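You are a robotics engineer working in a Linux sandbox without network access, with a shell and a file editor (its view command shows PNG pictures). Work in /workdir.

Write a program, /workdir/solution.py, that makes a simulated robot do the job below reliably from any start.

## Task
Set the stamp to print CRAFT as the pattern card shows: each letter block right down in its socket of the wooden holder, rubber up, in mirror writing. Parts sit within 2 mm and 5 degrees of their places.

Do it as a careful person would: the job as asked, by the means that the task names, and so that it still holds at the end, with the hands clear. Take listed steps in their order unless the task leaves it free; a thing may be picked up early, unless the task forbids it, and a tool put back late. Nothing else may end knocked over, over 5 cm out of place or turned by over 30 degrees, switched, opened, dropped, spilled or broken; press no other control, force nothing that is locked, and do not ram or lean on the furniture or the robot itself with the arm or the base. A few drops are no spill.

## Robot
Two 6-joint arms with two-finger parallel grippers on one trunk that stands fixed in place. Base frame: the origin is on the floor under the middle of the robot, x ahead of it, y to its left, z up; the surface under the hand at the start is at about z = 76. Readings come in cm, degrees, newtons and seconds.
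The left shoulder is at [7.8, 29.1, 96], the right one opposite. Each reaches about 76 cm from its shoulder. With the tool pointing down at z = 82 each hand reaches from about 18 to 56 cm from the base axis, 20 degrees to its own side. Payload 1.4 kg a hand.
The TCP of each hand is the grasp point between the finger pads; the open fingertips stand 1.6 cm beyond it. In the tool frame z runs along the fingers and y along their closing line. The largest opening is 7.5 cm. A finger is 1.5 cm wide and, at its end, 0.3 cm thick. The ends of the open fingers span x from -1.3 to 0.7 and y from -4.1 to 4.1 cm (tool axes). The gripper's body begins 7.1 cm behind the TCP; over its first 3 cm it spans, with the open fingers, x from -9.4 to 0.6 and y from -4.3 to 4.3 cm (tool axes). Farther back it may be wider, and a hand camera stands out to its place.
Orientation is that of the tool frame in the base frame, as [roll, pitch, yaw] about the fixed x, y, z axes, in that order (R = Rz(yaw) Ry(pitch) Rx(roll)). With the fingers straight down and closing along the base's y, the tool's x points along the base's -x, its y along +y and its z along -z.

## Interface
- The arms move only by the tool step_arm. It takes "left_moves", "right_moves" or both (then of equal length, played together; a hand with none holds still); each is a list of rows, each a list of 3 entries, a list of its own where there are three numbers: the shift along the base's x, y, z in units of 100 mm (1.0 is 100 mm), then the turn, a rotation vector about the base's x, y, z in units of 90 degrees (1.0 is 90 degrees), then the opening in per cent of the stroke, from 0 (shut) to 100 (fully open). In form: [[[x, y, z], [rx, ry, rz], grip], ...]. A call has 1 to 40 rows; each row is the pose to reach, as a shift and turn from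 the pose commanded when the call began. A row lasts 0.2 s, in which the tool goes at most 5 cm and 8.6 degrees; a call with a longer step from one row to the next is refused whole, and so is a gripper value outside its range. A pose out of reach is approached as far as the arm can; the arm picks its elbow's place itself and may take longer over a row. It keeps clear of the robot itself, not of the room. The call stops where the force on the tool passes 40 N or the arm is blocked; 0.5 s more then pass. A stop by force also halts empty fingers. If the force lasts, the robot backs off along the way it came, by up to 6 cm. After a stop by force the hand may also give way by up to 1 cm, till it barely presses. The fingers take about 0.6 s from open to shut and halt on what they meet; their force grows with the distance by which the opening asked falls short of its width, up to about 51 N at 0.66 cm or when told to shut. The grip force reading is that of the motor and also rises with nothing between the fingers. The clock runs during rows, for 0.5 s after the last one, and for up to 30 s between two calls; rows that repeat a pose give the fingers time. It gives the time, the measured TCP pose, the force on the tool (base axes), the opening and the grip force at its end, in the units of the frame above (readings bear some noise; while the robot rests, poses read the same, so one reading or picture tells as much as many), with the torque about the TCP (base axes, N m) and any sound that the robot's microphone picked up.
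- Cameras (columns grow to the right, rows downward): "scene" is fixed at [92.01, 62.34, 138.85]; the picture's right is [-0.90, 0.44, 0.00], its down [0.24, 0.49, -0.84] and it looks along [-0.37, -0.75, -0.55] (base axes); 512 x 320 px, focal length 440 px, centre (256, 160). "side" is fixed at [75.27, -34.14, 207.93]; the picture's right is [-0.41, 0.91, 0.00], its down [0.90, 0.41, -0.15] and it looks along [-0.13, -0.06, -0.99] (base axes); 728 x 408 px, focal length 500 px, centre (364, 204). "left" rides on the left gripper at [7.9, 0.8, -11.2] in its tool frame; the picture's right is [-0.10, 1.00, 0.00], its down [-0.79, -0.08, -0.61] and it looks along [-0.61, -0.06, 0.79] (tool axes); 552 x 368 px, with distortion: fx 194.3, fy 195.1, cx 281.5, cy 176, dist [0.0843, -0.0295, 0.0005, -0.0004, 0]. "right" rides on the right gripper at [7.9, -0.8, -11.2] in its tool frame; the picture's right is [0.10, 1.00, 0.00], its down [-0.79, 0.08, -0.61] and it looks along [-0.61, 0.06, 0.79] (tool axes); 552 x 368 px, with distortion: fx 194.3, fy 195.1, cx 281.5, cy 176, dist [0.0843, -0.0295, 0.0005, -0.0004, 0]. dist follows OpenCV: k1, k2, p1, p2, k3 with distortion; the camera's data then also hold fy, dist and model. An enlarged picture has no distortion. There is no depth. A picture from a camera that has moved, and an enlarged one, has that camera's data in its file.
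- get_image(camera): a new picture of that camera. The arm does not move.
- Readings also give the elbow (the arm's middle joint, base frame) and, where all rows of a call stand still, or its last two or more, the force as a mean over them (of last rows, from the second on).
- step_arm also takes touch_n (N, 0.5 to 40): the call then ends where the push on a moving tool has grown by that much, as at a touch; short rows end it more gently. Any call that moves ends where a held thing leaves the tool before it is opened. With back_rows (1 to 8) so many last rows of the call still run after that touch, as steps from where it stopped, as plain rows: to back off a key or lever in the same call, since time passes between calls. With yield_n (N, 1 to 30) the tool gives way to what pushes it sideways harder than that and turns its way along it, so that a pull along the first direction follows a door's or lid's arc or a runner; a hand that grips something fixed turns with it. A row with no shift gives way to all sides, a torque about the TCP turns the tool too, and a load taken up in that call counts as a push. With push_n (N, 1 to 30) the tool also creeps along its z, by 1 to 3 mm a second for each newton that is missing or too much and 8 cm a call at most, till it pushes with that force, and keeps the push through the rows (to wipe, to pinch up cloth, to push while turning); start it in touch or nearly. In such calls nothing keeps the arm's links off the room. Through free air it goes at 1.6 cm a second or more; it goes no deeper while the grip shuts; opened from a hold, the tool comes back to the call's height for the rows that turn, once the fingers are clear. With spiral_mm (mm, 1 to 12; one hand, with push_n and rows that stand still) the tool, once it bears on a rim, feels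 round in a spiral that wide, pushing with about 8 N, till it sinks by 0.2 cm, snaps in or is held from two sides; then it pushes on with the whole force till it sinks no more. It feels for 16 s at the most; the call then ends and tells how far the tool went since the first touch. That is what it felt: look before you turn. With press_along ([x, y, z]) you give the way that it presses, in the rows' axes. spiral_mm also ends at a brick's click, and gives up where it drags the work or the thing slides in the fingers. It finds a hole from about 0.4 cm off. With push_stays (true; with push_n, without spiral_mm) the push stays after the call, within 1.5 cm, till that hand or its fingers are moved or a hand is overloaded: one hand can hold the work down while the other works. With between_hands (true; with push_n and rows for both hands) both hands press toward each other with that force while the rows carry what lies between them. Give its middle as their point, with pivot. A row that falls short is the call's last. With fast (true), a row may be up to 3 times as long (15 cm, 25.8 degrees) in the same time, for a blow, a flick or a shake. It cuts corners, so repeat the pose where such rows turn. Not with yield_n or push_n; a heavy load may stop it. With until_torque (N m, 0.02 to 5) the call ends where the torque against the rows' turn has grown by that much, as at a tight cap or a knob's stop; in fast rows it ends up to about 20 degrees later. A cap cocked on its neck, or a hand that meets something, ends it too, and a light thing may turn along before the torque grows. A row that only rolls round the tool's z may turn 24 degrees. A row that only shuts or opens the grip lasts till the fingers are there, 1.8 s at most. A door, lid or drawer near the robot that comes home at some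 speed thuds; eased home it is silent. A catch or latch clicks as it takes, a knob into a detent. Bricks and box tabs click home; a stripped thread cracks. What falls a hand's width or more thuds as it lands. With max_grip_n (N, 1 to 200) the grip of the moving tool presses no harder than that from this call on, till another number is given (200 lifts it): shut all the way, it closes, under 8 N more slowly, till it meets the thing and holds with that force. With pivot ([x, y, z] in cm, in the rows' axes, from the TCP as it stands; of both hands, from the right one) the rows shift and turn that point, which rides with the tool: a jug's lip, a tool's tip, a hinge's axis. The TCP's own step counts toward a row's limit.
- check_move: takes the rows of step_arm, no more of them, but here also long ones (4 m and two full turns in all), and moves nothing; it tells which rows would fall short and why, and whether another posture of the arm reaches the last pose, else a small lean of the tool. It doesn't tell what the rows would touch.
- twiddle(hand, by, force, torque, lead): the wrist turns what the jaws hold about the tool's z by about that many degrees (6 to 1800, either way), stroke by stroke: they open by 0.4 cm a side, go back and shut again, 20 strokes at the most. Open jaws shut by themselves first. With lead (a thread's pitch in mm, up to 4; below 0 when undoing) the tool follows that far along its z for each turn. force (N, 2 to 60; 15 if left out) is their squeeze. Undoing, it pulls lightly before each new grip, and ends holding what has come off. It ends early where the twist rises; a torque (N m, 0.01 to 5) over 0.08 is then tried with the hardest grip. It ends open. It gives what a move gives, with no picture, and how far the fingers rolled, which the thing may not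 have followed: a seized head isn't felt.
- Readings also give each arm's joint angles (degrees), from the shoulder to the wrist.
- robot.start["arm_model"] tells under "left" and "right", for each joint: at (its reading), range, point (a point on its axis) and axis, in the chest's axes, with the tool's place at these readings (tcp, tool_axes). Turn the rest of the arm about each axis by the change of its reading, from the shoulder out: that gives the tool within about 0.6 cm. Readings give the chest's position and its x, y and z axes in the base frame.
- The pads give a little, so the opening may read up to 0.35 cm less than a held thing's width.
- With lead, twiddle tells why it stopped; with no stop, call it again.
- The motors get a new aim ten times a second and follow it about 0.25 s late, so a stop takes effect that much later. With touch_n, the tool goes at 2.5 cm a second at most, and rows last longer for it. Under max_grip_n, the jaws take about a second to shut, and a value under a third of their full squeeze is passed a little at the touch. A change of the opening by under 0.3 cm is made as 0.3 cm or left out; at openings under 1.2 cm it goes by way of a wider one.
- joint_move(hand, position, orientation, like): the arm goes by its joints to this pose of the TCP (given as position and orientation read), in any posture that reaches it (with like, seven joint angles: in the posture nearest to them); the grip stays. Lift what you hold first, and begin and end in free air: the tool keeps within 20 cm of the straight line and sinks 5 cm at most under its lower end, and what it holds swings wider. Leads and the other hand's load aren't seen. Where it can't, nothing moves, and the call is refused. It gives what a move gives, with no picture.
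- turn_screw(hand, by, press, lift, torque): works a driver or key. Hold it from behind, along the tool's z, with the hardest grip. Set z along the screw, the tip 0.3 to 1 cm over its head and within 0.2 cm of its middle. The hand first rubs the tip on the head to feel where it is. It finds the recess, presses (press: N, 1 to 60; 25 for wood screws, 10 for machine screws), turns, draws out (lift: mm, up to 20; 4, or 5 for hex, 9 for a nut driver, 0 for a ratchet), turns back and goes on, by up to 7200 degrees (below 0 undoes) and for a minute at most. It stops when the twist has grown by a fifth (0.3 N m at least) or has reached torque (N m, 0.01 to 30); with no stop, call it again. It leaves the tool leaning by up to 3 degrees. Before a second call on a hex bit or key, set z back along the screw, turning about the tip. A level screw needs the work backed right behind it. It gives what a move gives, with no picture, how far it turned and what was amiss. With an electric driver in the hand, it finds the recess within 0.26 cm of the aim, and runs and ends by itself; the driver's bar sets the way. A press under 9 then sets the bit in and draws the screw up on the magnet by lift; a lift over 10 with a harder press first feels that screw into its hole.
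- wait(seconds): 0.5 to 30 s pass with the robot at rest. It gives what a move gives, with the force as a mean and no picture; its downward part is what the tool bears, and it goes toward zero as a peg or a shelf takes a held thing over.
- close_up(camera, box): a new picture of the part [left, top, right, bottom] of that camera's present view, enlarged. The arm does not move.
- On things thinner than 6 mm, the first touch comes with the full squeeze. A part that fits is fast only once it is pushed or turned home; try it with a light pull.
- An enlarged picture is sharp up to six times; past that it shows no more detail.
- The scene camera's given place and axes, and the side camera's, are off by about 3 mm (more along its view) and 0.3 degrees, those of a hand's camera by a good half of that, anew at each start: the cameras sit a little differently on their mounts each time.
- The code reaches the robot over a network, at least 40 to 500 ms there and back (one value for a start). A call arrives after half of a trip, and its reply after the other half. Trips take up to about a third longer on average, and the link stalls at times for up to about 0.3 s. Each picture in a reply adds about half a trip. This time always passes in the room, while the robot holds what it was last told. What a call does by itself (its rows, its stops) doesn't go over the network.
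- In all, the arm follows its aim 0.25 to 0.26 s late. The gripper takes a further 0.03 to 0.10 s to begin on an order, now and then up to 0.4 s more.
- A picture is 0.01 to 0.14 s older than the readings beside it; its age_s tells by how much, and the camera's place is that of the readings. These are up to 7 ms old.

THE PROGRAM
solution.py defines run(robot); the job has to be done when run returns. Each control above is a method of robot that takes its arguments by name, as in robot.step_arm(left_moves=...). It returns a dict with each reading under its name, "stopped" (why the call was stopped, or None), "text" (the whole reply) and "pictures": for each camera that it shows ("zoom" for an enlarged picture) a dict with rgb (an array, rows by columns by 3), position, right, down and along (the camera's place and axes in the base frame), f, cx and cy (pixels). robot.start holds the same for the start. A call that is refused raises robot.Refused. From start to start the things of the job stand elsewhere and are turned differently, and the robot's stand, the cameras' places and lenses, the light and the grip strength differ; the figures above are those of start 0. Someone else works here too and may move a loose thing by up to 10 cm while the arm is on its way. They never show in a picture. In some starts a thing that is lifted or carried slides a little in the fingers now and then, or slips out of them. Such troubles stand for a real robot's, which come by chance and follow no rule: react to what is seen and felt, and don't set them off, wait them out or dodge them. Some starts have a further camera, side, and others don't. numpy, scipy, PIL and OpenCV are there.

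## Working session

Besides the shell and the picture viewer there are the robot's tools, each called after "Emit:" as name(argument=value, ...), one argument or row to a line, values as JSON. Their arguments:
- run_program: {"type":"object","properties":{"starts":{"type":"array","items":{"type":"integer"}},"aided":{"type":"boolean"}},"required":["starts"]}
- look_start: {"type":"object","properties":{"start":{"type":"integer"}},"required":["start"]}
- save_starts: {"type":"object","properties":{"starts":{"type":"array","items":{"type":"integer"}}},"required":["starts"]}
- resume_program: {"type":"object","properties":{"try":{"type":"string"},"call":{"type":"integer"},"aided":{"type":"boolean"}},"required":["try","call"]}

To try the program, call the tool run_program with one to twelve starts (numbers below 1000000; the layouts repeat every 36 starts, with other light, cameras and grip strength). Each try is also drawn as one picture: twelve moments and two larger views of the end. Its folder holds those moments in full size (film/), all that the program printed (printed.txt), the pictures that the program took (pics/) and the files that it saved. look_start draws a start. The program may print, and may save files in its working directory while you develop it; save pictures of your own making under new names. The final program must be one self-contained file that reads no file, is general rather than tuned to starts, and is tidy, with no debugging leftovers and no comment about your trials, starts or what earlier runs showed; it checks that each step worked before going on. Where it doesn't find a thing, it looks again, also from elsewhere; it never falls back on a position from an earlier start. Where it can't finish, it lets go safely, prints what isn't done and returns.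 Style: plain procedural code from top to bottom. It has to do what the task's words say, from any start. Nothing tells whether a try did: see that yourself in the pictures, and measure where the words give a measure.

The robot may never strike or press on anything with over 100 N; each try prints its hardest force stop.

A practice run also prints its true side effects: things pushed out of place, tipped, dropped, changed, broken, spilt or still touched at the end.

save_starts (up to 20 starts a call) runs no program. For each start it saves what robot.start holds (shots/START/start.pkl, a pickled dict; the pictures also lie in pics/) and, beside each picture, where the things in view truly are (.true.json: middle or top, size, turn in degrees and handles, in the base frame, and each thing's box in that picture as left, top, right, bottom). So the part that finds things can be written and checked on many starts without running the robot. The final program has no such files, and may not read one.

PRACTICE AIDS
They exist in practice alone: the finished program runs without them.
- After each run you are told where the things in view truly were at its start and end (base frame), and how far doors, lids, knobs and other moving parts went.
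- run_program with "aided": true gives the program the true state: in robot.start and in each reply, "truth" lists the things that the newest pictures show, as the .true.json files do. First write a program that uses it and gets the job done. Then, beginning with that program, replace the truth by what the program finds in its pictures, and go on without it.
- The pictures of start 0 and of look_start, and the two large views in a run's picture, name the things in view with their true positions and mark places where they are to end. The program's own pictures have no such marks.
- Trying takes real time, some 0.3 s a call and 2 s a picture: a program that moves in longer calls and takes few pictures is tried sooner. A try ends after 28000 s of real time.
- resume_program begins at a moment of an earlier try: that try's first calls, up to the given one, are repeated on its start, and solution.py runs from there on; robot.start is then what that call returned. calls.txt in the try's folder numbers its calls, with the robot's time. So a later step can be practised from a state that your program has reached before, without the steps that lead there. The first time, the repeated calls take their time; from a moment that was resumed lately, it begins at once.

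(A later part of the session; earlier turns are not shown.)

```bash
cd /workdir && cat src/00_head* src/10_geometry* src/15_kinematics* src/20_vision*
```

```text
"""Set the letter blocks C, R, A, F, T into the stamp's holder, in mirror writing.

Lengths are in cm and angles in degrees; poses are 4 x 4 matrices in the base frame. A block's
frame has x across its letter, y up along it and z out of its rubber. The holder's frame lies in
the middle of its rim, with x along the sockets and y away from the robot.
"""
import itertools

import cv2
import numpy as np
from numpy.linalg import inv, norm
from scipy.optimize import least_squares
from scipy.spatial.transform import Rotation

X, Y, Z = np.eye(3)
WORD = "CRAFT"
SPARE_LETTERS = "EP"

# The table, the blocks, the holder and the pattern card.
TABLE = 76.0
TABLE_TINT = np.float32([1.0, 0.63, 0.57])
BODY = np.array([1.1, 1.4, 1.4])
EDGE_RADIUS = 0.12
PAD = np.array([0.97, 1.25, 1.5])
LETTER_TOP = 1.67
PITCH = 2.74
RIM = 3.1
SOCKET_DEPTH = 1.1
CARD = np.array([10.0, 4.8, 11.1])
# Measured against the table's colour: hue from, hue to, least saturation.
COLOURS = {"C": (-10, 11, 0.29), "R": (46, 92, 0.46), "A": (210, 232, 0.36), "F": (104, 150, 0.28),
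           "T": (15, 43, 0.45), "E": (235, 280, 0.24), "P": (150, 200, 0.17),
           "pad": (152, 196, 0.17), "grey": (140, 240, 0.08), "wood": (35, 115, 0.16)}
# The strokes of the letters as they stand on the rubber.
GLYPHS = {
    "C": [[(-0.55, 0.58), (-0.3, 0.8), (0, 0.85), (0.3, 0.7), (0.52, 0.35), (0.57, 0), (0.52, -0.35), (0.3, -0.7),
           (0, -0.85), (-0.3, -0.8), (-0.55, -0.58)]],
    "R": [[(0.58, -0.85), (0.58, 0.85), (-0.1, 0.85), (-0.45, 0.7), (-0.58, 0.4), (-0.45, 0.1), (-0.1, -0.03),
           (0.58, -0.03)], [(-0.05, -0.05), (-0.58, -0.85)]],
    "A": [[(-0.6, -0.85), (0, 0.85), (0.6, -0.85)], [(-0.38, -0.28), (0.38, -0.28)]],
    "F": [[(0.56, -0.85), (0.56, 0.85), (-0.6, 0.85)], [(0.56, 0), (-0.33, 0)]],
    "T": [[(-0.6, 0.85), (0.6, 0.85)], [(0, 0.85), (0, -0.85)]],
    "E": [[(-0.6, -0.85), (0.56, -0.85), (0.56, 0.85), (-0.6, 0.85)], [(0.56, 0), (-0.33, 0)]],
    "P": [[(0.58, -0.85), (0.58, 0.85), (-0.1, 0.85), (-0.45, 0.7), (-0.58, 0.4), (-0.45, 0.1), (-0.1, -0.03),
           (0.58, -0.03)]],
}

# The arms. Joints in order: swing, shoulder, elbow, wrist pitch, wrist side, roll.
BASES = {"left": np.array([6.0, 30.0, 96.0]), "right": np.array([6.0, -30.0, 96.0])}
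UPPER_ARM, FOREARM, WRIST, TOOL = np.array([[0, 0, 26.4], [24.5, 0, 6], [0, 0, -7.4], [4.4, 0, 16.63]])
DOWN = np.diag([-1.0, 1.0, -1.0])
JOINT_LOW = np.array([-145, -85, -70, -175, -85, -116])
JOINT_HIGH = np.array([145, 115, 82, -3, 85, 116])
ENCODER_ERROR = np.array([0.7, 0.6, 0.8, 2.2, 1.1, 2.3])
FRICTION = np.array([0.33, 1.2, 0.85, 0.6, 0.62, 0.47])
ALL_JOINTS, WRIST_JOINTS, SHOULDER = np.array([[1, 1, 1, 1, 1, 1], [0, 0, 0, 1, 1, 1], [0, 1, 0, 0, 0, 0]])
TRUNK = (18.0, 11.0)
STROKE = 7.5
FINGERTIP = np.array([0, 0, 1.8])
# Cuts through a finger: z, least x, greatest x, thickness.
FINGER = np.array([(1.6, -0.5, 0.6, 0.25), (-0.3, -2.5, 0.7, 0.55), (-1.9, -4.5, 0.7, 1.0), (-2.9, -6.5, 0.7, 1.4),
                   (-3.7, -9.4, 0.7, 1.7), (-7.1, -9.4, 0.7, 2.3)])
HOVER = 5.0
EMPTY = 1.6
READABLE = 0.5
RIGHT_DOWN = 0.3
FINGER_ROOM = 1.6
REGRASP = 3.0
TIPS = np.array([-20, -10, 0, 10, 20])


# ---------------------------------------------------------------- frames

def turn(axis, degrees):
    """Rotation matrices about an axis, for one angle or an array of them."""
    vectors = np.multiply.outer(np.radians(degrees), np.asarray(axis, float))
    return Rotation.from_rotvec(vectors.reshape(-1, 3)).as_matrix().reshape(vectors.shape + (3,))


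def frame(rotation=np.eye(3), place=(0, 0, 0)):
    """4 x 4 poses from rotations and places."""
    shape = np.broadcast_shapes(np.shape(rotation)[:-2], np.shape(place)[:-1])
    pose = np.zeros(shape + (4, 4))
    pose[..., :3, :3], pose[..., :3, 3], pose[..., 3, 3] = rotation, place, 1
    return pose


def carry(pose, points):
    """Points of a frame, given in the frame that its pose is given in."""
    return points @ np.swapaxes(pose[..., :3, :3], -1, -2) + pose[..., None, :3, 3]


def shifted(pose, shift):
    return frame(pose[..., :3, :3], pose[..., :3, 3] + shift)


def nudged(pose, steps):
    """A pose shifted by steps[:3] and turned about its own origin by steps[3:] (degrees)."""
    spin = Rotation.from_rotvec(steps[..., 3:], degrees=True).as_matrix()
    return frame(spin @ pose[..., :3, :3], pose[..., :3, 3] + steps[..., :3])


def difference(pose, origin):
    """The step that nudges origin into pose."""
    shift = pose[..., :3, 3] - origin[..., :3, 3]
    spin = Rotation.from_matrix((pose[..., :3, :3] @ np.swapaxes(origin[..., :3, :3], -1, -2)).reshape(-1, 3, 3))
    return np.concatenate([shift, spin.as_rotvec(degrees=True).reshape(shift.shape)], -1)


def angle_between(pose, other):
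    return norm(difference(pose, other)[..., 3:], axis=-1)


def squared(pose, direction):
    """The pose turned so that its axis which is nearest to a direction lies right along it."""
    axis = pose[:3, abs(direction @ pose[:3, :3]).argmax()]
    spin = np.cross(axis * np.sign(axis @ direction), direction)
    return nudged(pose, np.append(np.zeros(3), np.degrees(spin / np.sinc(np.arcsin(norm(spin)) / np.pi))))


def lattice(*axes):
    return np.array(list(itertools.product(*axes)), float)


def corners(half_x, half_y, low, high):
    return lattice((-half_x, half_x), (-half_y, half_y), (low, high))


def ramp(value, zero, one):
    return np.clip((value - zero) / (one - zero), 0, 1)


BODY_CORNERS = corners(BODY[0], BODY[1], -BODY[2], BODY[2])
PAD_CORNERS = corners(PAD[0], PAD[1], BODY[2], PAD[2])
LETTER_CORNERS = corners(0.75, 1.0, PAD[2], LETTER_TOP)
WALLS = corners(2.5 * PITCH, 1.67, -SOCKET_DEPTH, 0)
PLATE = corners(2.5 * PITCH, 1.82, -1.33, -SOCKET_DEPTH)
FRONT_WALL = lattice((-2.5 * PITCH, 2.5 * PITCH), (-1.82, -BODY[1]), (-RIM, 0))
# The six ways in which a block can rest, and the turns that leave its body's shape as it is.
RESTS = np.array([turn(X, 0), turn(X, 90), turn(X, -90), turn(Y, 90), turn(Y, -90), turn(X, 180)])
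TWINS = frame(np.array([turn(X, a) @ turn(Z, b) for a in (0, 90, 180, 270) for b in (0, 180)]))
# A grid on the table.
CELL, GRID = 0.5, (110, 180)
CELLS = lattice(12 + CELL * np.arange(GRID[0]), CELL * np.arange(GRID[1]) - 45, [TABLE])


# ---------------------------------------------------------------- arm kinematics

def forward(hand, joints):
    """The tool's pose for joint angles in degrees."""
    swing, shoulder, elbow, pitch, side, roll = np.moveaxis(joints, -1, 0)
    lean = turn(Y, shoulder + elbow + pitch)
    wrist = 2 * X + turn(Y, shoulder) @ UPPER_ARM + turn(Y, shoulder + elbow) @ FOREARM + lean @ WRIST
    rotation = turn(Z, swing) @ lean @ turn(X, side) @ turn(Z, roll) @ DOWN
    return frame(rotation, BASES[hand] + (turn(Z, swing) @ wrist[..., None])[..., 0] + rotation @ TOOL)


def inverse(hand, pose):
    """The joint angles for a pose of the tool; beyond reach, those of the stretched arm."""
    wrist = pose[..., :3, 3] - pose[..., :3, :3] @ TOOL - BASES[hand]
    swing = np.arctan2(wrist[..., 1], wrist[..., 0])
    rest = turn(Z, -np.degrees(swing)) @ pose[..., :3, :3] @ DOWN
    lean = np.arctan2(rest[..., 0, 2], rest[..., 2, 2])
    out = np.hypot(wrist[..., 0], wrist[..., 1]) - 2 - WRIST[2] * np.sin(lean)
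    up = wrist[..., 2] - WRIST[2] * np.cos(lean)
    upper, fore = norm(UPPER_ARM), norm(FOREARM)
    bend = np.arccos(np.clip((out ** 2 + up ** 2 - upper ** 2 - fore ** 2) / (2 * upper * fore), -1, 1))
    shoulder = np.arctan2(out, up) - np.arctan2(fore * np.sin(bend), upper + fore * np.cos(bend))
    elbow = bend - np.arctan2(FOREARM[0], FOREARM[2])
    return np.degrees(np.stack([swing, shoulder, elbow, lean - shoulder - elbow,
                                np.arcsin(np.clip(-rest[..., 1, 2], -1, 1)),
                                np.arctan2(rest[..., 1, 0], rest[..., 1, 1])], -1))


def leeway(joints):
    """Degrees left to the nearest joint limit."""
    return np.minimum(joints - JOINT_LOW, JOINT_HIGH - joints).min(-1)


def pointing(place, heading, lean=0.0):
    """A tool pose with the fingers down, leaning out toward a heading, the camera behind them."""
    return frame(turn(Z, heading) @ turn(Y, -np.asarray(lean)) @ DOWN, place)


# ---------------------------------------------------------------- pictures

def table_colour(rgb):
    """The colour in which a camera sees the table, scaled to a red of 1."""
    hue, saturation, value = cv2.split(cv2.cvtColor(np.float32(rgb) / 255, cv2.COLOR_RGB2HSV))
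    colour = np.median(rgb[(abs(hue - 180) > 160) & (abs(saturation - 0.41) < 0.19) & (value > 0.3)], 0)
    return colour / colour[0]


def make_view(picture, camera, table):
    """An undistorted picture with its camera's pose, and its colours measured against the table's."""
    rgb = cv2.GaussianBlur(np.float32(picture["rgb"] / table / 255), (0, 0), 0.7)
    smooth = cv2.GaussianBlur(rgb, (0, 0), 0.7)
    hue, saturation, _ = cv2.split(cv2.cvtColor(smooth, cv2.COLOR_RGB2HSV))
    return {"rgb": rgb * TABLE_TINT, "hue": (hue + 30) % 360 - 30, "saturation": saturation,
            "value": (smooth * TABLE_TINT).max(2), "hidden": np.zeros(hue.shape, np.uint8), "camera": camera,
            "f": picture["f"], "centre": np.array([picture["cx"], picture["cy"]]) - 0.5}


def project(view, points):
    local = carry(inv(view["camera"]), points)
    return local[..., :2] / np.maximum(local[..., 2:], 0.1) * view["f"] + view["centre"]


def on_level(view, pixels, height):
    """Where the rays through these pixels meet the level plane at that height."""
    flat = (np.asarray(pixels) - view["centre"]) / view["f"]
    rays = np.concatenate([flat, np.ones_like(flat[..., :1])], -1) @ view["camera"][:3, :3].T
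    eye = view["camera"][:3, 3]
    return eye + rays * ((height - eye[2]) / np.minimum(rays[..., 2:], -0.02))


def sample(image, pixels, outside=0.0):
    flat = np.float32(pixels).reshape(-1, pixels.shape[-2], 2)
    values = cv2.remap(np.float32(image), flat, None, cv2.INTER_LINEAR, borderValue=(outside,) * 3)
    return values.reshape(pixels.shape[:-1] + image.shape[2:])


def cover(view, solids, margin):
    """Mask of what convex solids, each given by its corners, cover in a view."""
    mask = np.zeros(view["hue"].shape, np.uint8)
    for points in solids:
        hull = cv2.convexHull(np.int32(np.round(project(view, points))))
        cv2.fillConvexPoly(mask, hull, 1)
        cv2.polylines(mask, [hull], True, 1, 2 * margin + 1)
    return mask


def coloured(view, name):
    """How much each pixel has one of the named colours, from 0 to 1."""
    low, high, least = COLOURS[name]
    return (ramp(view["hue"], low - 2, low + 2) * ramp(view["hue"], high + 2, high - 2)
            * ramp(view["saturation"], least - 0.05, least + 0.05) * ramp(view["value"], 0.03, 0.07))


def dark(view):
    """How much each pixel looks like a rubber letter."""
    level = np.percentile(view["value"], 85)
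    return ramp(view["value"], 0.6 * level, 0.42 * level) * coloured(view, "grey") * ramp(view["saturation"], 0.6, 0.5)


def black(view):
    """How much each pixel looks like the holder's sockets, whose outer walls take on the table's tint."""
    level = np.percentile(view["value"], 85)
    return np.maximum(dark(view), ramp(view["value"], 0.38 * level, 0.28 * level) * (1 - coloured(view, "wood")))


# ---------------------------------------------------------------- fitting outlines

def outline(view, solids, radius):
    """Points along the outline of joined convex solids: in space, in the picture, and their outward normals."""
    places, normals, hulls = [], [], []
    for points in solids:
        points = points[cv2.convexHull(np.float32(project(view, points)), returnPoints=False).ravel()]
        pixels = project(view, points)
        sides = np.roll(pixels, -1, 0) - pixels
        outward = sides[:, ::-1] * [1, -1] / norm(sides, axis=1, keepdims=True)
        hulls.append((outward, (outward * pixels).sum(1)))
        for a, b, length, normal in zip(points, np.roll(points, -1, 0), norm(sides, axis=1), outward):
            shares = np.linspace(3, length - 3, int(min(length / 4, 60))) / length
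            places.append(a + np.outer(shares, b - a))
            normals.append(np.tile(normal, (len(shares), 1)))
    places, normals = np.vstack(places), np.vstack(normals)
    depth = (places - view["camera"][:3, 3]) @ view["camera"][:3, 2]
    pixels = project(view, places) + normals * (radius * view["f"] / depth)[:, None]
    outer = np.all([(pixels @ outward.T - offsets).max(1) > -0.3 for outward, offsets in hulls], 0)
    return places[outer], pixels[outer], normals[outer]


def edge_offsets(view, inside, pixels, normals, reach):
    """How far along each normal the part's edge lies, and whether one is there."""
    offsets = np.arange(-reach - 3, reach + 3.1, 0.5)
    line = pixels[:, None] + offsets[:, None] * normals[:, None]
    aside = normals[:, None, ::-1] * [1.2, -1.2]
    rgb = sum(sample(view["rgb"], line + k * aside) for k in (-1, 0, 1))
    member = sum(sample(inside, line + k * aside) for k in (-1, 0, 1)) / 3
    slope = norm(rgb[:, 7:-5] - rgb[:, 5:-7], axis=2)
    within, beyond = member[:, 1:-11], member[:, 11:-1]
    merit = slope * within * (1.15 - beyond)
    best = merit.argmax(1)[:, None]
    weight = slope ** 3 * (abs(np.arange(slope.shape[1]) - best) <= 2) + 1e-12
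    found = (np.take_along_axis(merit, best, 1) > 0.03) & (np.take_along_axis(within, best, 1) > 0.5)
    seen = ((line[:, [0, -1]] > 1) & (line[:, [0, -1]] < np.array(inside.shape[::-1]) - 2)).all((1, 2))
    return (weight * offsets[6:-6]).sum(1) / weight.sum(1), found[:, 0], seen


def fit_outline(view, pose, parts, spread, reach):
    """Refine a pose until the outlines of its parts lie on the picture's edges.

    A part is (its solids, edge radius, map of its colour, solids that cover it, weight). Returns the
    pose and the share of the visible outline that found its edge, in the direction where that is least.
    """
    prior, share = pose, 0.0
    slack = max(1, 0.04 * view["f"] / norm(pose[:3, 3] - view["camera"][:3, 3]))
    for reach in np.ceil(np.maximum(reach * np.array([1, 1, 0.6, 0.4, 0.2, 0, 0]), 2)):
        slopes, gaps, sides, weights, total = [], [], [], [], np.eye(2)
        for solids, radius, inside, covers, weight in parts:
            places, pixels, normals = outline(view, carry(pose, np.array(solids)), radius)
            if len(places) == 0:
                continue
            gap, found, seen = edge_offsets(view, inside, pixels, normals, reach)
            seen &= sample(view["hidden"] | cover(view, [carry(pose, c) for c in covers], 2), pixels) < 0.5
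            total += weight * normals[seen].T @ normals[seen]
            moved = carry(nudged(pose, np.eye(6) * 0.01) @ inv(pose), places)
            slope = ((project(view, moved) - project(view, places)) * normals).sum(2).T / 0.01
            slopes.append(slope[found & seen])
            gaps.append(gap[found & seen])
            sides.append(np.sqrt(weight) * normals[found & seen])
            weights += [weight] * len(gaps[-1])
        if len(weights) < 12:
            return pose, 0.0
        slopes, gaps = np.vstack(slopes), np.concatenate(gaps)
        stiffness, step = np.diag(1 / np.square(spread)), np.zeros(6)
        for width in reach * np.array([1, 0.6, 0.4, 0.3]):
            weighted = slopes.T * weights / (1 + ((gaps - slopes @ step) / width) ** 2) ** 2 / reach
            step = np.linalg.solve(weighted @ slopes + stiffness,
                                   weighted @ gaps + stiffness @ difference(prior, pose))
        pose = nudged(pose, step)
        met = np.vstack(sides)[abs(gaps - slopes @ step) < slack]
        share = np.linalg.eigvals(inv(total) @ met.T @ met).real.min()
    return pose, share


# ---------------------------------------------------------------- blocks

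def window(view, place, size):
    """A small square view, 96 pixels and that many cm wide, round a place."""
    scale = 96 / (size * view["f"] / norm(place - view["camera"][:3, 3]))
    shift = 47.5 - scale * project(view, place[None])[0]
    warp = np.array([[scale, 0, shift[0]], [0, scale, shift[1]]])
    small = {key: cv2.warpAffine(view[key], warp, (96, 96), flags=cv2.INTER_NEAREST, borderValue=border)
             for key, border in (("hue", 0), ("saturation", 0), ("value", 0), ("hidden", 1))}
    return {**small, "camera": view["camera"], "f": view["f"] * scale, "centre": view["centre"] * scale + shift}


def letter_strokes(letter):
    """The corners of each straight stroke of a raised letter."""
    strokes = []
    for line in GLYPHS[letter]:
        for a, b in zip(line, line[1:]):
            box = corners(norm(np.subtract(b, a)) / 2 + 0.1, 0.16, PAD[2], LETTER_TOP)
            heading = np.degrees(np.arctan2(b[1] - a[1], b[0] - a[0]))
            strokes.append(carry(frame(turn(Z, heading), [(a[0] + b[0]) / 2, (a[1] + b[1]) / 2, 0]), box))
    return strokes


def paint_block(view, poses, strokes):
    """For each pose a picture of the block: 1 for its body, 2 for its pad, 3 for its letter."""
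    solids = np.array([BODY_CORNERS * 0.98, PAD_CORNERS] + strokes)
    pixels = np.int32(16 * project(view, carry(poses, solids.reshape(-1, 3)))).reshape(len(poses), -1, 8, 2)
    facing = carry(inv(poses), view["camera"][None, :3, 3])[:, 0, 2] > BODY[2]
    labels = np.zeros((len(poses),) + view["hue"].shape, np.uint8)
    for label, shapes, front in zip(labels, pixels, facing):
        for i in range(len(solids))[::1 if front else -1]:
            cv2.fillConvexPoly(label, cv2.convexHull(shapes[i]), min(i + 1, 3), cv2.LINE_8, 4)
    return labels


def block_scores(view, maps, poses, strokes=()):
    """How much of the picture a block in each pose explains."""
    labels = paint_block(view, poses, list(strokes)).reshape(len(poses), -1)
    return sum((labels == kind + 1) @ fitness.ravel() for kind, fitness in enumerate(maps))


def letter_match(view, letter, pose):
    """Correlation between the pad's brightness and the letter, or 0 where the pad can't be seen."""
    label = paint_block(view, pose[None], letter_strokes(letter))[0] * (view["hidden"] == 0)
    face = cv2.erode(np.uint8(label >= 2), np.ones((3, 3))) > 0
    if (label[face] == 2).sum() < 20 or (label[face] == 3).sum() < 20:
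        return 0.0
    light = cv2.morphologyEx(view["value"], cv2.MORPH_CLOSE, np.ones((11, 11))) + 0.01
    return float(np.corrcoef((view["value"] / light)[face], label[face] == 2)[0, 1])


def block_parts(view, letter, pose):
    """The parts of a block whose outlines can be seen."""
    body = BODY_CORNERS - EDGE_RADIUS * np.sign(BODY_CORNERS)
    eye = carry(inv(pose), view["camera"][None, :3, 3])[0]
    covers = [PAD_CORNERS * [1.06, 1.05, 1], LETTER_CORNERS] if eye[2] > BODY[2] else []
    parts = [([body], EDGE_RADIUS, coloured(view, letter), covers, 1)]
    if eye[2] - PAD[2] > 0.15 * norm(eye):
        parts.append(pad_part(view, np.eye(4)))
    return parts


def pad_part(view, place, weight=1):
    return [carry(place, PAD_CORNERS)], 0, coloured(view, "pad"), [carry(place, LETTER_CORNERS)], weight


def search(score_of, poses, spread, keep):
    """The best poses after a random local search round the most promising of these."""
    dice = np.random.default_rng(0)
    poses = poses[np.argsort(-score_of(poses))[:keep]]
    for width in (1, 1, 0.8, 0.6, 0.5, 0.4, 0.3, 0.2):
        steps = dice.normal(size=(len(poses) * 25, 6)) * spread * width
        steps[::25] = 0
        tries = nudged(np.repeat(poses, 25, 0), steps)
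        scores = score_of(tries).reshape(-1, 25)
        poses = tries.reshape(-1, 25, 4, 4)[np.arange(len(poses)), scores.argmax(1)]
        poses = poses[np.argsort(-scores.max(1))[:max(4, int(0.8 * len(poses)))]]
    return poses


def fit_block(view, letter, guesses, expected=None):
    """The block's pose in a view, starting from guesses, with measures of how sure it is.

    Where the picture doesn't tell on which side the rubber is, the expected pose decides.
    """
    middle = np.median(guesses[:, :3, 3], 0)
    small = window(view, middle, 7.5)
    rubber, pale = dark(small), coloured(small, "pad")
    maps = [np.float32((fitness - 0.5) * (1 - small["hidden"]) * 2 * (7.5 / 96) ** 2)
            for fitness in (coloured(small, letter) * (1 - rubber), np.maximum(pale, 0.6 * rubber),
                            np.maximum(0.8 * pale, rubber))]
    reach = 0.25 * view["f"] / norm(middle - view["camera"][:3, 3])
    fits = []
    for pose in search(lambda poses: block_scores(small, maps, poses), guesses, [0.15, 0.15, 0.4, 5, 5, 5], 14):
        for _ in range(2):
            pose, share = fit_outline(view, pose, block_parts(view, letter, pose), [1, 1, 1, 10, 10, 10], reach)
            twins = pose @ TWINS
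            matches = np.array([letter_match(small, letter, twin) for twin in twins])
            likely = expected is not None and angle_between(twins, expected) < 45
            scores = block_scores(small, maps, twins, letter_strokes(letter)) + 0.4 * likely
            faces = scores.reshape(4, 2).max(1)
            face = faces.argmax()
            best = 2 * face + (matches + 0.1 * likely)[2 * face:2 * face + 2].argmax()
            pose = twins[best]
            if face == 0:
                break
        fits.append({"pose": pose, "share": share, "merit": scores[best] + 3 * share + 2 * matches[best],
                     "sure": faces[face] - np.sort(faces)[-2], "match": matches[best], "score": scores[best]})
    return max(fits, key=lambda fit: fit["merit"])


def block_guesses(view, middle, height, rotations):
    """Poses of a block at about that height, with its coloured sides centred on that pixel."""
    place = on_level(view, middle, height)
    poses = frame(rotations.reshape(-1, 3, 3), place)
    small = window(view, place, 7.5)
    centres = np.array([np.argwhere(label == 1).mean(0)[::-1] for label in paint_block(small, poses, [])])
    return shifted(poses, place - on_level(small, centres, height))


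def patches(view, letter):
    """The middles of the patches of a block's colour that are about as large as a block."""
    mask = (coloured(view, letter) > 0.5) & (view["hidden"] == 0)
    _, _, stats, middles = cv2.connectedComponentsWithStats(np.uint8(mask))
    places = on_level(view, middles, TABLE + 1.8)
    scale = (places - view["camera"][:3, 3]) @ view["camera"][:3, 2] / view["f"]
    areas = stats[:, cv2.CC_STAT_AREA] * scale ** 2
    likely = (areas > 0.6) & (areas < 40) & (stats[:, 2:4].max(1) * scale < 9) & on_table(places)
    return [middles[i] for i in np.argsort(-areas) if i > 0 and likely[i]]


def on_table(places):
    return (abs(places[..., :2] - [48, 0]) < [32, 48]).all(-1)


def find_block(view, letter, on_holder, expected):
    """The best fit of a letter's block anywhere in a close view, or None. On the holder it may lie any way."""
    height, rotations = TABLE + 1.8, turn(Z, np.arange(0, 180, 10))[:, None] @ RESTS
    if on_holder:
        height, rotations = TABLE + RIM + BODY[2], Rotation.random(600, 0).as_matrix()
    fits = [fit_block(view, letter, block_guesses(view, middle, height, rotations), expected)
            for middle in patches(view, letter)[:3]]
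    fits = [fit for fit in fits if fit["share"] + 0.3 * fit["match"] > 0.55 and fit["score"] > 3.5]
    return max(fits, key=lambda fit: fit["merit"], default=None)


def levelled(view, letter, pose):
    """The pose refitted with one face level, if it is nearly so."""
    level = squared(pose, Z)
    if angle_between(level, pose) > 8:
        return pose
    return fit_outline(view, level, block_parts(view, letter, level), [1, 1, 1, 0.1, 0.1, 10], 4)[0]
```

```bash
cd /workdir && cat src/25_holder* src/30_motion* src/35_plan*
```

```text
# ---------------------------------------------------------------- holder and card

def socket(letter):
    """The pose, in the holder's frame, of a letter's block when it is right down."""
    return frame(place=[(2 - WORD.index(letter)) * PITCH, 0, BODY[2] - SOCKET_DEPTH])


def agreement(view, marks):
    """A score for poses of a thing, from groups of its points, each with a map of what should be seen there."""
    marks = [(fitness * (1 - view["hidden"]), points) for fitness, points in marks]
    return lambda poses: sum(sample(fitness, project(view, carry(poses, points))).mean(1) for fitness, points in marks)


def holder_score(view, seated):
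    along = np.linspace(-2.35, 2.35, 15) * PITCH
    walls = black(view)
    inside = np.maximum.reduce([walls] + [coloured(view, name) for name in seated + ["pad"] * bool(seated)])
    marks = [(0.8 * (inside - 0.5), lattice(along, (-1.3, 0, 1.3), [0])),
             (0.4 * (walls - 0.5), lattice(along, [-1.6], [-0.5])),
             (0.4 * (0.5 - walls), lattice((-8.1, 8.1), np.linspace(-1.5, 1.5, 8), [0])),
             (0.4 * (0.5 - walls), lattice(along, (-2.9, 2.9), [-1.3]))]
    marks += [(0.3 * (coloured(view, letter) - 0.3), carry(socket(letter), lattice((-0.6, 0.6), [-1.4], (0.2, 0.9))))
              for letter in seated]
    return agreement(view, marks)


def holder_parts(view, seated):
    """The holder's black sockets, and the pads of the seated blocks, which count little as they have play."""
    blocks = [carry(socket(letter), corners(BODY[0], BODY[1], SOCKET_DEPTH - BODY[2], LETTER_TOP)) for letter in seated]
    return [([WALLS, PLATE], 0, black(view), blocks, 1)] + [pad_part(view, socket(letter), 0.06) for letter in seated]


def fit_holder(view, guesses, seated):
    """The holder's pose in a view, starting from guesses, or None."""
    if len(guesses) == 0:
        return None
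    score_of, parts, fits = holder_score(view, seated), holder_parts(view, seated), []
    best = search(score_of, guesses, [0.4, 0.4, 0.4, 0.5, 0.5, 3], 8)[:3]
    for pose in [*best, *best[0] @ frame(place=np.outer([-0.7, 0.7], X))]:
        for reach in np.array([0.5, 0.25]) * view["f"] / norm(pose[:3, 3] - view["camera"][:3, 3]):
            pose, share = fit_outline(view, pose, parts, [2, 2, 2, 3, 3, 10], reach)
        fits.append((share, pose))
    share, pose = max(fits, key=lambda fit: fit[0] + score_of(fit[1][None])[0])
    print("   holder share %.2f score %.2f" % (share, score_of(pose[None])[0]), np.round([f[0] for f in fits], 2))  # DEBUG
    return pose if share > 0.45 and score_of(pose[None])[0] > 0.45 else None


def holder_guesses(view):
    """Poses of the holder on each dark patch of a view."""
    places = on_level(view, np.argwhere((black(view) > 0.5) & (view["hidden"] == 0))[:, ::-1], TABLE + RIM - 0.5)
    places = np.unique(np.round(places[on_table(places), :2] / 0.8), axis=0) * 0.8
    places = np.column_stack([places, np.full(len(places), TABLE + RIM)])[::len(places) // 800 + 1]
    return frame(turn(Z, np.arange(-175, 0, 7))[:, None], places).reshape(-1, 4, 4)


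def find_card(view):
    """The pose of the middle of the card's foot in a wide view, or None."""
    def face(across, shares):
        return np.array([(x, (share - 1) * CARD[1], share * CARD[2]) for x in across for share in shares])

    pale = coloured(view, "pad") * (1 - dark(view))
    marks = [(pale - 0.5, np.vstack([face(np.linspace(-9, 9, 10), (0.04, 0.34)), face((-9.5, 9.5), (0.2, 0.5, 0.7, 0.9))])),
             (0.5 - pale, np.vstack([face((-11, 11), (0.05, 0.3, 0.6, 0.9)), face(np.linspace(-9, 9, 7), [-0.1])]))]
    marks += [(0.3 * cv2.dilate(coloured(view, letter), np.ones((5, 5))),
               face((2 - i) * 3.45 + np.array([-1.2, 1.2]), (0.5, 0.6, 0.7))) for i, letter in enumerate(WORD)]
    score_of = agreement(view, marks)
    places = lattice(np.arange(26, 70, 2), np.arange(-60, 60, 2), [TABLE])
    guesses = frame(turn(Z, np.arange(-140, -35, 10))[:, None], places).reshape(-1, 4, 4)
    poses = search(score_of, guesses, [1, 1, 0, 0, 0, 4], 10)
    return poses[0] if score_of(poses[:1])[0] > 1.1 else None


# ---------------------------------------------------------------- moving an arm

class Trouble(Exception):
    """A step didn't work out."""


def camera_pose(picture):
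    axes = np.column_stack([picture["right"], picture["down"], picture["along"]])
    return frame(Rotation.from_matrix(axes).as_matrix(), picture["position"])


def make_arm(robot, hand):
    """An arm's state. Its true joint angles are the ones read plus the offsets."""
    picture = robot.start["pictures"][hand]
    arm = {"robot": robot, "hand": hand, "offsets": np.zeros(6), "bias": np.zeros(6), "held": None,
           "adrift": False, "missed": [], "lens": picture, "table": table_colour(picture["rgb"])}
    take_readings(arm, robot.start)
    arm.update(command=arm["read"], grip=min(arm["opening"], STROKE), mount=inv(tool(arm)) @ camera_pose(picture))
    return arm


def take_readings(arm, reply):
    hand = arm["hand"]
    rotation = Rotation.from_euler("xyz", reply[hand + "_orientation"], degrees=True).as_matrix()
    arm.update(read=inverse(hand, frame(rotation, reply[hand + "_position"])), opening=reply[hand + "_opening"],
               posture=reply[hand + "_joint angles"])


def joints(arm):
    return arm["read"] + arm["offsets"]


def aimed(arm):
    return arm["command"] + arm["offsets"] - arm["bias"]


def tool(arm):
    return forward(arm["hand"], joints(arm))


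def send(arm, commands, grips):
    """Play joint commands and openings, one a row."""
    hand = arm["hand"]
    for first in range(0, len(commands), 40):
        part = slice(first, first + 40)
        steps = difference(forward(hand, commands[part]), forward(hand, arm["command"]))
        rows = [[list(step[:3] / 10), list(step[3:] / 90), 100 * grip / STROKE] for step, grip in zip(steps, grips[part])]
        reply = arm["robot"].step_arm(**{hand + "_moves": rows})
        take_readings(arm, reply)
        arm["command"] = commands[part][-1]
        if reply["stopped"] or "out of reach" in reply["text"]:
            print("  TEXT", reply["text"][-600:], commands[-1])  # DEBUG
            arm.update(command=arm["read"], adrift=True, missed=arm["missed"] + [commands[-1]])
            raise Trouble("the %s arm didn't get there (%s)" % (hand, reply["stopped"] or "out of reach"))


def restate(arm):
    """Command the present pose outright: rows count from the robot's own aim, unknown after a call that ended early."""
    pose = forward(arm["hand"], arm["command"])
    angles = Rotation.from_matrix(pose[:3, :3]).as_euler("xyz", degrees=True)
    reply = arm["robot"].joint_move(hand=arm["hand"], position=list(pose[:3, 3]), orientation=list(angles),
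                                    like=arm["posture"])
    take_readings(arm, reply)
    arm["adrift"] = bool(reply["stopped"])


def play(arm, aims, pace=0.7):
    """Lead the joints through these aims, at that share of the greatest speed."""
    commands = [arm["command"]]
    for command in np.clip(np.array(aims) - arm["offsets"] + arm["bias"], JOINT_LOW, JOINT_HIGH):
        poses = forward(arm["hand"], np.linspace(commands[-1], command, 11))
        step = difference(poses[1:], poses[:-1])
        rows = 10 * max(norm(step[:, :3], axis=1).max() / 5, norm(step[:, 3:], axis=1).max() / 8.6,
                        abs(command - commands[-1]).max() / 86) / pace
        commands += list(np.linspace(commands[-1], command, int(rows) + 2)[1:])
    send(arm, np.array(commands[1:]), np.full(len(commands) - 1, arm["grip"]))


def set_grip(arm, opening, rows=2):
    grips = np.linspace(arm["opening"], opening, rows + 1)[1:]
    arm["grip"] = opening
    send(arm, np.tile(arm["command"], (rows + 1, 1)), np.clip(np.append(grips, opening), 0, STROKE))


def drive(arm, goal, pace=0.25, which=ALL_JOINTS):
    """Move some joints straight to a goal, aiming ahead by what friction holds each one back."""
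    start = joints(arm)
    lead = FRICTION * np.clip((goal - start) / 0.4, -1, 1)
    play(arm, np.where(which, [start + 0.8 * lead] + [goal + lead] * 4, aimed(arm)), pace)


def relax(arm, which=ALL_JOINTS):
    """Aim some joints where they are, so that they neither press nor creep."""
    play(arm, [np.where(which, joints(arm), aimed(arm))])


def reach(arm, pose, tolerance=np.inf):
    """Take the tool a short way to a pose, and correct it until it is that near."""
    for _ in range(4):
        drive(arm, inverse(arm["hand"], pose))
        if norm(tool(arm)[:3, 3] - pose[:3, 3]) < tolerance:
            break


def settle(arm, goal, which=ALL_JOINTS):
    """Bring some joints exactly to a goal, by a fading wobble that frees them from friction."""
    sizes = np.linspace(2.1, 0.7, 10) * (-1) ** np.arange(10)
    wobble = np.repeat(np.outer(sizes, [0.48, 1.2, -0.95, 0.66, 0.62, 0.58]), 2, 0)
    play(arm, np.where(which, goal + np.vstack([wobble, np.zeros((2, 6))]), aimed(arm)), 0.98)
    arm["bias"] = arm["bias"] + 0.35 * which * np.clip(goal - joints(arm), -1.5, 1.5)


def above(pose, height=HOVER):
    """A pose of the tool raised by that much, and drawn back a little if it leans."""
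    return shifted(pose, height * (Z - 0.3 * pose[..., :3, 2] * [1, 1, 0]))


# ---------------------------------------------------------------- keeping clear

def gripper_points():
    """Points on the hand in the tool frame, and the share of the opening by which each moves along y."""
    heights = np.append(np.linspace(1.6, -3.7, 9), -5.5)
    cuts = zip(heights, *(np.interp(-heights, -FINGER[:, 0], FINGER[:, k]) for k in (1, 2, 3)))
    finger = np.vstack([lattice(np.linspace(back, front, int(2.5 - back / 2)), [thick], [z]) for z, back, front, thick in cuts])
    housing = np.vstack([lattice(np.linspace(-10, 1, 5), np.linspace(-5, 5, 5), [-6.6]),
                         lattice((-10.5, -4.5, 1.5), (-5.8, 5.8), (-9, -12)), lattice([-10.5], [0], (-10, -14, -18)),
                         lattice((6, 10.2), (-3, 0, 3), (-9.3, -13))])
    return np.vstack([finger, finger * [1, -1, 1], housing]), np.repeat([0.5, -0.5, 0], [len(finger)] * 2 + [len(housing)])


def obstacles(world, skip):
    """Boxes round the known things, each as its pose and its half sizes."""
    blocks = [pose for letter, pose in world["blocks"].items() if letter != skip]
    blocks += [world["holder"] @ socket(letter) for letter in world["seated"]]
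    boxes = [(pose @ frame(place=0.14 * Z), BODY + 0.14 * Z) for pose in blocks]
    if world["holder"] is not None:
        boxes.append((shifted(world["holder"], -RIM / 2 * Z), [7.3, 2.2, RIM / 2]))
    if world["card"] is not None:
        boxes += [(shifted(world["card"], CARD[2] * (1 - share) / 2 * Z), CARD * [1, share + 0.25, (1 - share) / 2])
                  for share in (0, 0.25, 0.5, 0.75)]
    return boxes


def clearance(world, tools, openings, skip=None, held=None):
    """For each pose of the tool, how near the hand and what it holds come to the table or a thing."""
    points, slides = gripper_points()
    if held is not None:
        block = carry(held, lattice((-1, 0, 1), (-1, 0, 1), (-1, 1)) * BODY)
        points, slides = np.vstack([points, block]), np.append(slides, np.zeros(len(block)))
    points = carry(tools, points + np.multiply.outer(np.multiply.outer(openings, slides), Y))
    gaps = points[..., 2] - TABLE + 0.3
    for pose, half in obstacles(world, skip):
        near = (points[..., 2] < pose[2, 3] + max(half) + 3) & (abs(points[..., 0] - pose[0, 3]) < norm(half) + 3)
        outside = abs(carry(inv(pose), points[near])) - half
        gaps[near] = np.minimum(gaps[near], norm(np.maximum(outside, 0), axis=1) + np.minimum(outside.max(1), 0))
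    return gaps.min(-1)


def tool_costs(world, arm, tools, openings, skip):
    """How awkward each pose of the tool is; infinite if it, or the way up from it, is barred."""
    shape, tools = tools.shape[:-2], tools.reshape(-1, 4, 4)
    lean = np.degrees(np.arccos(np.clip(-tools[:, 2, 2], -1, 1)))
    chosen = np.flatnonzero(lean < 62)
    angles = inverse(arm["hand"], np.array([tools[chosen], above(tools[chosen])]))
    room = np.minimum(leeway(angles), leeway(angles - arm["offsets"])).min(0)
    chosen, angles, room = chosen[room > 2], angles[0, room > 2], room[room > 2]
    gap = clearance(world, tools[chosen], np.broadcast_to(openings, shape).ravel()[chosen], skip)
    rear = tools[chosen, 0, 3] + (tools[chosen, 0, :3] @ gripper_points()[0].T).min(1)
    cost = (lean[chosen] / 40) ** 2 + ramp(room, 14, 2) + 5 * ramp(gap, 1.1, 0) ** 2 + 9 * ramp(rear, *TRUNK)
    cost += sum(6 * (abs(angles - missed).max(1) < 15) for missed in arm["missed"])
    costs = np.full(len(tools), np.inf)
    costs[chosen] = np.where(gap > 0, cost, np.inf)
    return costs.reshape(shape)


def travel(world, arm, goal):
    """Take an arm to these joint angles, as high as is needed to pass over everything."""
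    for other in world["arms"]:
        if other is not arm:
            park(world, other)
    start = joints(arm)
    letter, held = arm["held"] or (None, None)
    for rise in np.outer([0, 3, 6, 10, 15, 21, 28], SHOULDER):
        path = forward(arm["hand"], np.linspace(start - rise, goal - rise, 40))
        if clearance(world, path, arm["opening"], letter, held).min() > 2.5:
            break
    lead = FRICTION * np.clip((goal - start) / 0.4, -1, 1)
    if rise.any():
        lead[1] = FRICTION[1]
    play(arm, [start - rise, goal - rise] + [goal + lead] * 4)
    if arm["adrift"]:
        restate(arm)
    if abs(joints(arm) - goal).max() > 1.5: print("  TRAVEL", arm["hand"], goal.round(), joints(arm) - goal)  # DEBUG


def park(world, arm):
    """Put an arm up and out of the other one's way."""
    side = np.sign(BASES[arm["hand"]][1])
    goal = inverse(arm["hand"], pointing([25, 38 * side, 100], 20 * side, 5))
    if abs(goal - joints(arm)).max() > 10:
        travel({**world, "arms": []}, arm, goal)


# ---------------------------------------------------------------- planning grasps

def grasp_poses():
    """Poses of the tool in a block's frame: four ways to lay the jaws on its sides, every 10 degrees round."""
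    rotations = turn(Z, [0, 90, 180, 270])[:, None] @ DOWN @ turn(Y, np.arange(0, 360, 10))
    return frame(rotations, -rotations @ FINGERTIP)


def opening_for(tools, block):
    """The opening that leaves the fingers room on both sides of a block."""
    return 2 * abs(np.einsum("...i,...ij->...j", tools[..., :3, 1], block[..., :3, :3])) @ BODY + FINGER_ROOM


def free_spots(world, letter):
    """Some places on the bare table with much room round them, within reach."""
    room = cv2.distanceTransform(np.uint8(world["free"]), cv2.DIST_L2, 5).ravel() * CELL
    for pose, half in obstacles(world, letter):
        room = np.minimum(room, norm(np.maximum(abs(carry(inv(pose), CELLS)) - half, 0), axis=1))
    ranges = np.array([norm(CELLS[:, :2] - base[:2], axis=1) for base in BASES.values()])
    merit = np.minimum(room, 7) - 0.25 * np.maximum(ranges.max(0) - 42, 0)
    merit[(room < 3.2) | (ranges.min(0) < 24) | (ranges.min(0) > 52)] = -np.inf
    spots = []
    while len(spots) < 10 and merit.max() > -np.inf:
        spots.append(CELLS[merit.argmax()])
        merit[norm(CELLS - spots[-1], axis=1) < 6] = -np.inf
    return np.reshape(spots, (-1, 3))


def socket_costs(world, arm, letter, grasps):
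    """How awkward it is to set a block into its socket with each of these grasps."""
    tools = shifted(world["holder"] @ socket(letter) @ grasps, 1.5 * Z)
    square = (abs(grasps[..., 0, 1]) > 0.99) & (grasps[..., 2, 2] < -0.72) & (grasps[..., 1, 0] < 0)
    square &= carry(grasps, FINGERTIP[None])[..., 0, 2] > -0.4
    lean = np.degrees(np.arcsin(np.clip(grasps[..., 1, 2], -1, 1)))
    costs = tool_costs({**world, "seated": []}, arm, tools, 2 * BODY[0] - 0.6, letter)
    lowest = inverse(arm["hand"], shifted(tools, -2 * Z))
    costs += np.where(leeway(lowest - arm["offsets"]) > 2, 2.5 * ramp(lowest[..., 2], -25, -60), np.inf)
    return np.where(square, costs + ((lean - 5) / 14) ** 2, np.inf)


def make_plan(world, letter):
    """The cost of getting a block into its socket, from each grasp and from each rest on a free spot.

    Putting it down and taking it anew hands it to the other arm, turns it, or rolls it over.
    """
    grasps = grasp_poses()
    heights = np.outer(abs(RESTS[:, 2]) @ BODY + [0, 0, 0, 0, 0, LETTER_TOP - BODY[2]], Z)
    rests = frame(turn(Z, np.arange(0, 360, 20))[:, None] @ RESTS, free_spots(world, letter)[:, None, None] + heights)
    rests = rests.reshape(-1, 4, 4)
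    tools = rests[:, None, None] @ grasps
    steps = [tool_costs(world, arm, tools, opening_for(grasps, np.eye(4)), letter) for arm in world["arms"]]
    from_grasp = [socket_costs(world, arm, letter, grasps) for arm in world["arms"]]
    for _ in range(4):
        from_rest = REGRASP + np.min([(step + cost).min((1, 2)) for step, cost in zip(steps, from_grasp)], 0)
        for i, step in enumerate(steps):
            put = (step + from_rest[:, None, None]).min(0, initial=np.inf)
            tipped = [np.roll(put, tip // 10, 1) + tipping_cost(tip) for tip in TIPS]
            from_grasp[i] = np.min([from_grasp[i]] + tipped, 0)
    return {"from_grasp": from_grasp, "rests": rests, "from_rest": from_rest}


def tipping_cost(tip):
    return (tip / 17) ** 2


def choose_grasp(world, plan, letter):
    """The arm, the pose of its tool and the opening with which to take a block.

    A block that is hard to get at may be taken askew, by the very tips of the fingers, or with narrow jaws.
    """
    block = world["blocks"][letter]
    askew, tilt, short, narrow = lattice((0, -14, 14, -28, 28), (0, 3), (0, 0.5, 0.9), (0, 0.7, 1.2)).T
    tools = frame(turn(Z, askew) @ block[:3, :3], block[:3, 3])[:, None, None] @ grasp_poses()
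    tools = tools @ (frame(place=FINGERTIP) @ frame(turn(Y, -tilt), np.outer(short, -Z)) @ frame(place=-FINGERTIP))[:, None, None]
    openings = opening_for(tools, block) - narrow[:, None, None]
    makeshift = 1.5 * np.sqrt(abs(askew)) + tilt / 3 + 6 * short + 5 * narrow ** 2
    costs = []
    for arm, onward in zip(world["arms"], plan["from_grasp"]):
        cost = tool_costs(world, arm, tools, openings, letter) + onward
        costs.append(cost + makeshift[:, None, None] + ramp(angle_between(tools, tool(arm)), 0, 25))
    best = np.unravel_index(np.argmin(costs), np.shape(costs))
    if np.isinf(np.min(costs)):
        raise Trouble("there is no way to take block " + letter)
    print("  grasp", letter, world["arms"][best[0]]["hand"], "askew/tilt/short", askew[best[1]], tilt[best[1]], short[best[1]], narrow[best[1]], "k", best[2], "phi", best[3] * 10, "cost %.1f" % np.min(costs), inverse(world["arms"][best[0]]["hand"], tools[best[1:]]).round())  # DEBUG
    return world["arms"][best[0]], tools[best[1:]], openings[best[1:]]


def choose_rest(world, plan, arm):
    """The cost of the best way to put the held block down, and the pose of the tool for it."""
    letter, held = arm["held"]
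    tools = plan["rests"][:, None] @ inv(held)
    pivot = frame(place=held[:3, 3])
    tools = tools @ pivot @ frame(turn(Y, TIPS)) @ inv(pivot)
    tools = shifted(tools, (TABLE - carry(tools @ held, BODY_CORNERS)[..., 2].min(-1))[..., None] * Z)
    costs = tool_costs(world, arm, tools, arm["opening"] + FINGER_ROOM, letter)
    costs += np.minimum(plan["from_rest"], 100)[:, None] + tipping_cost(TIPS)
    best = np.unravel_index(costs.argmin(), costs.shape)
    print("  rest", plan["rests"][best[0]][:3, 3], "up", plan["rests"][best[0]][2, :3], "tip", TIPS[best[1]], "cost %.1f" % costs.min(), inverse(arm["hand"], tools[best]).round())  # DEBUG
    return costs[best], tools[best], plan["rests"][best[0]]
```

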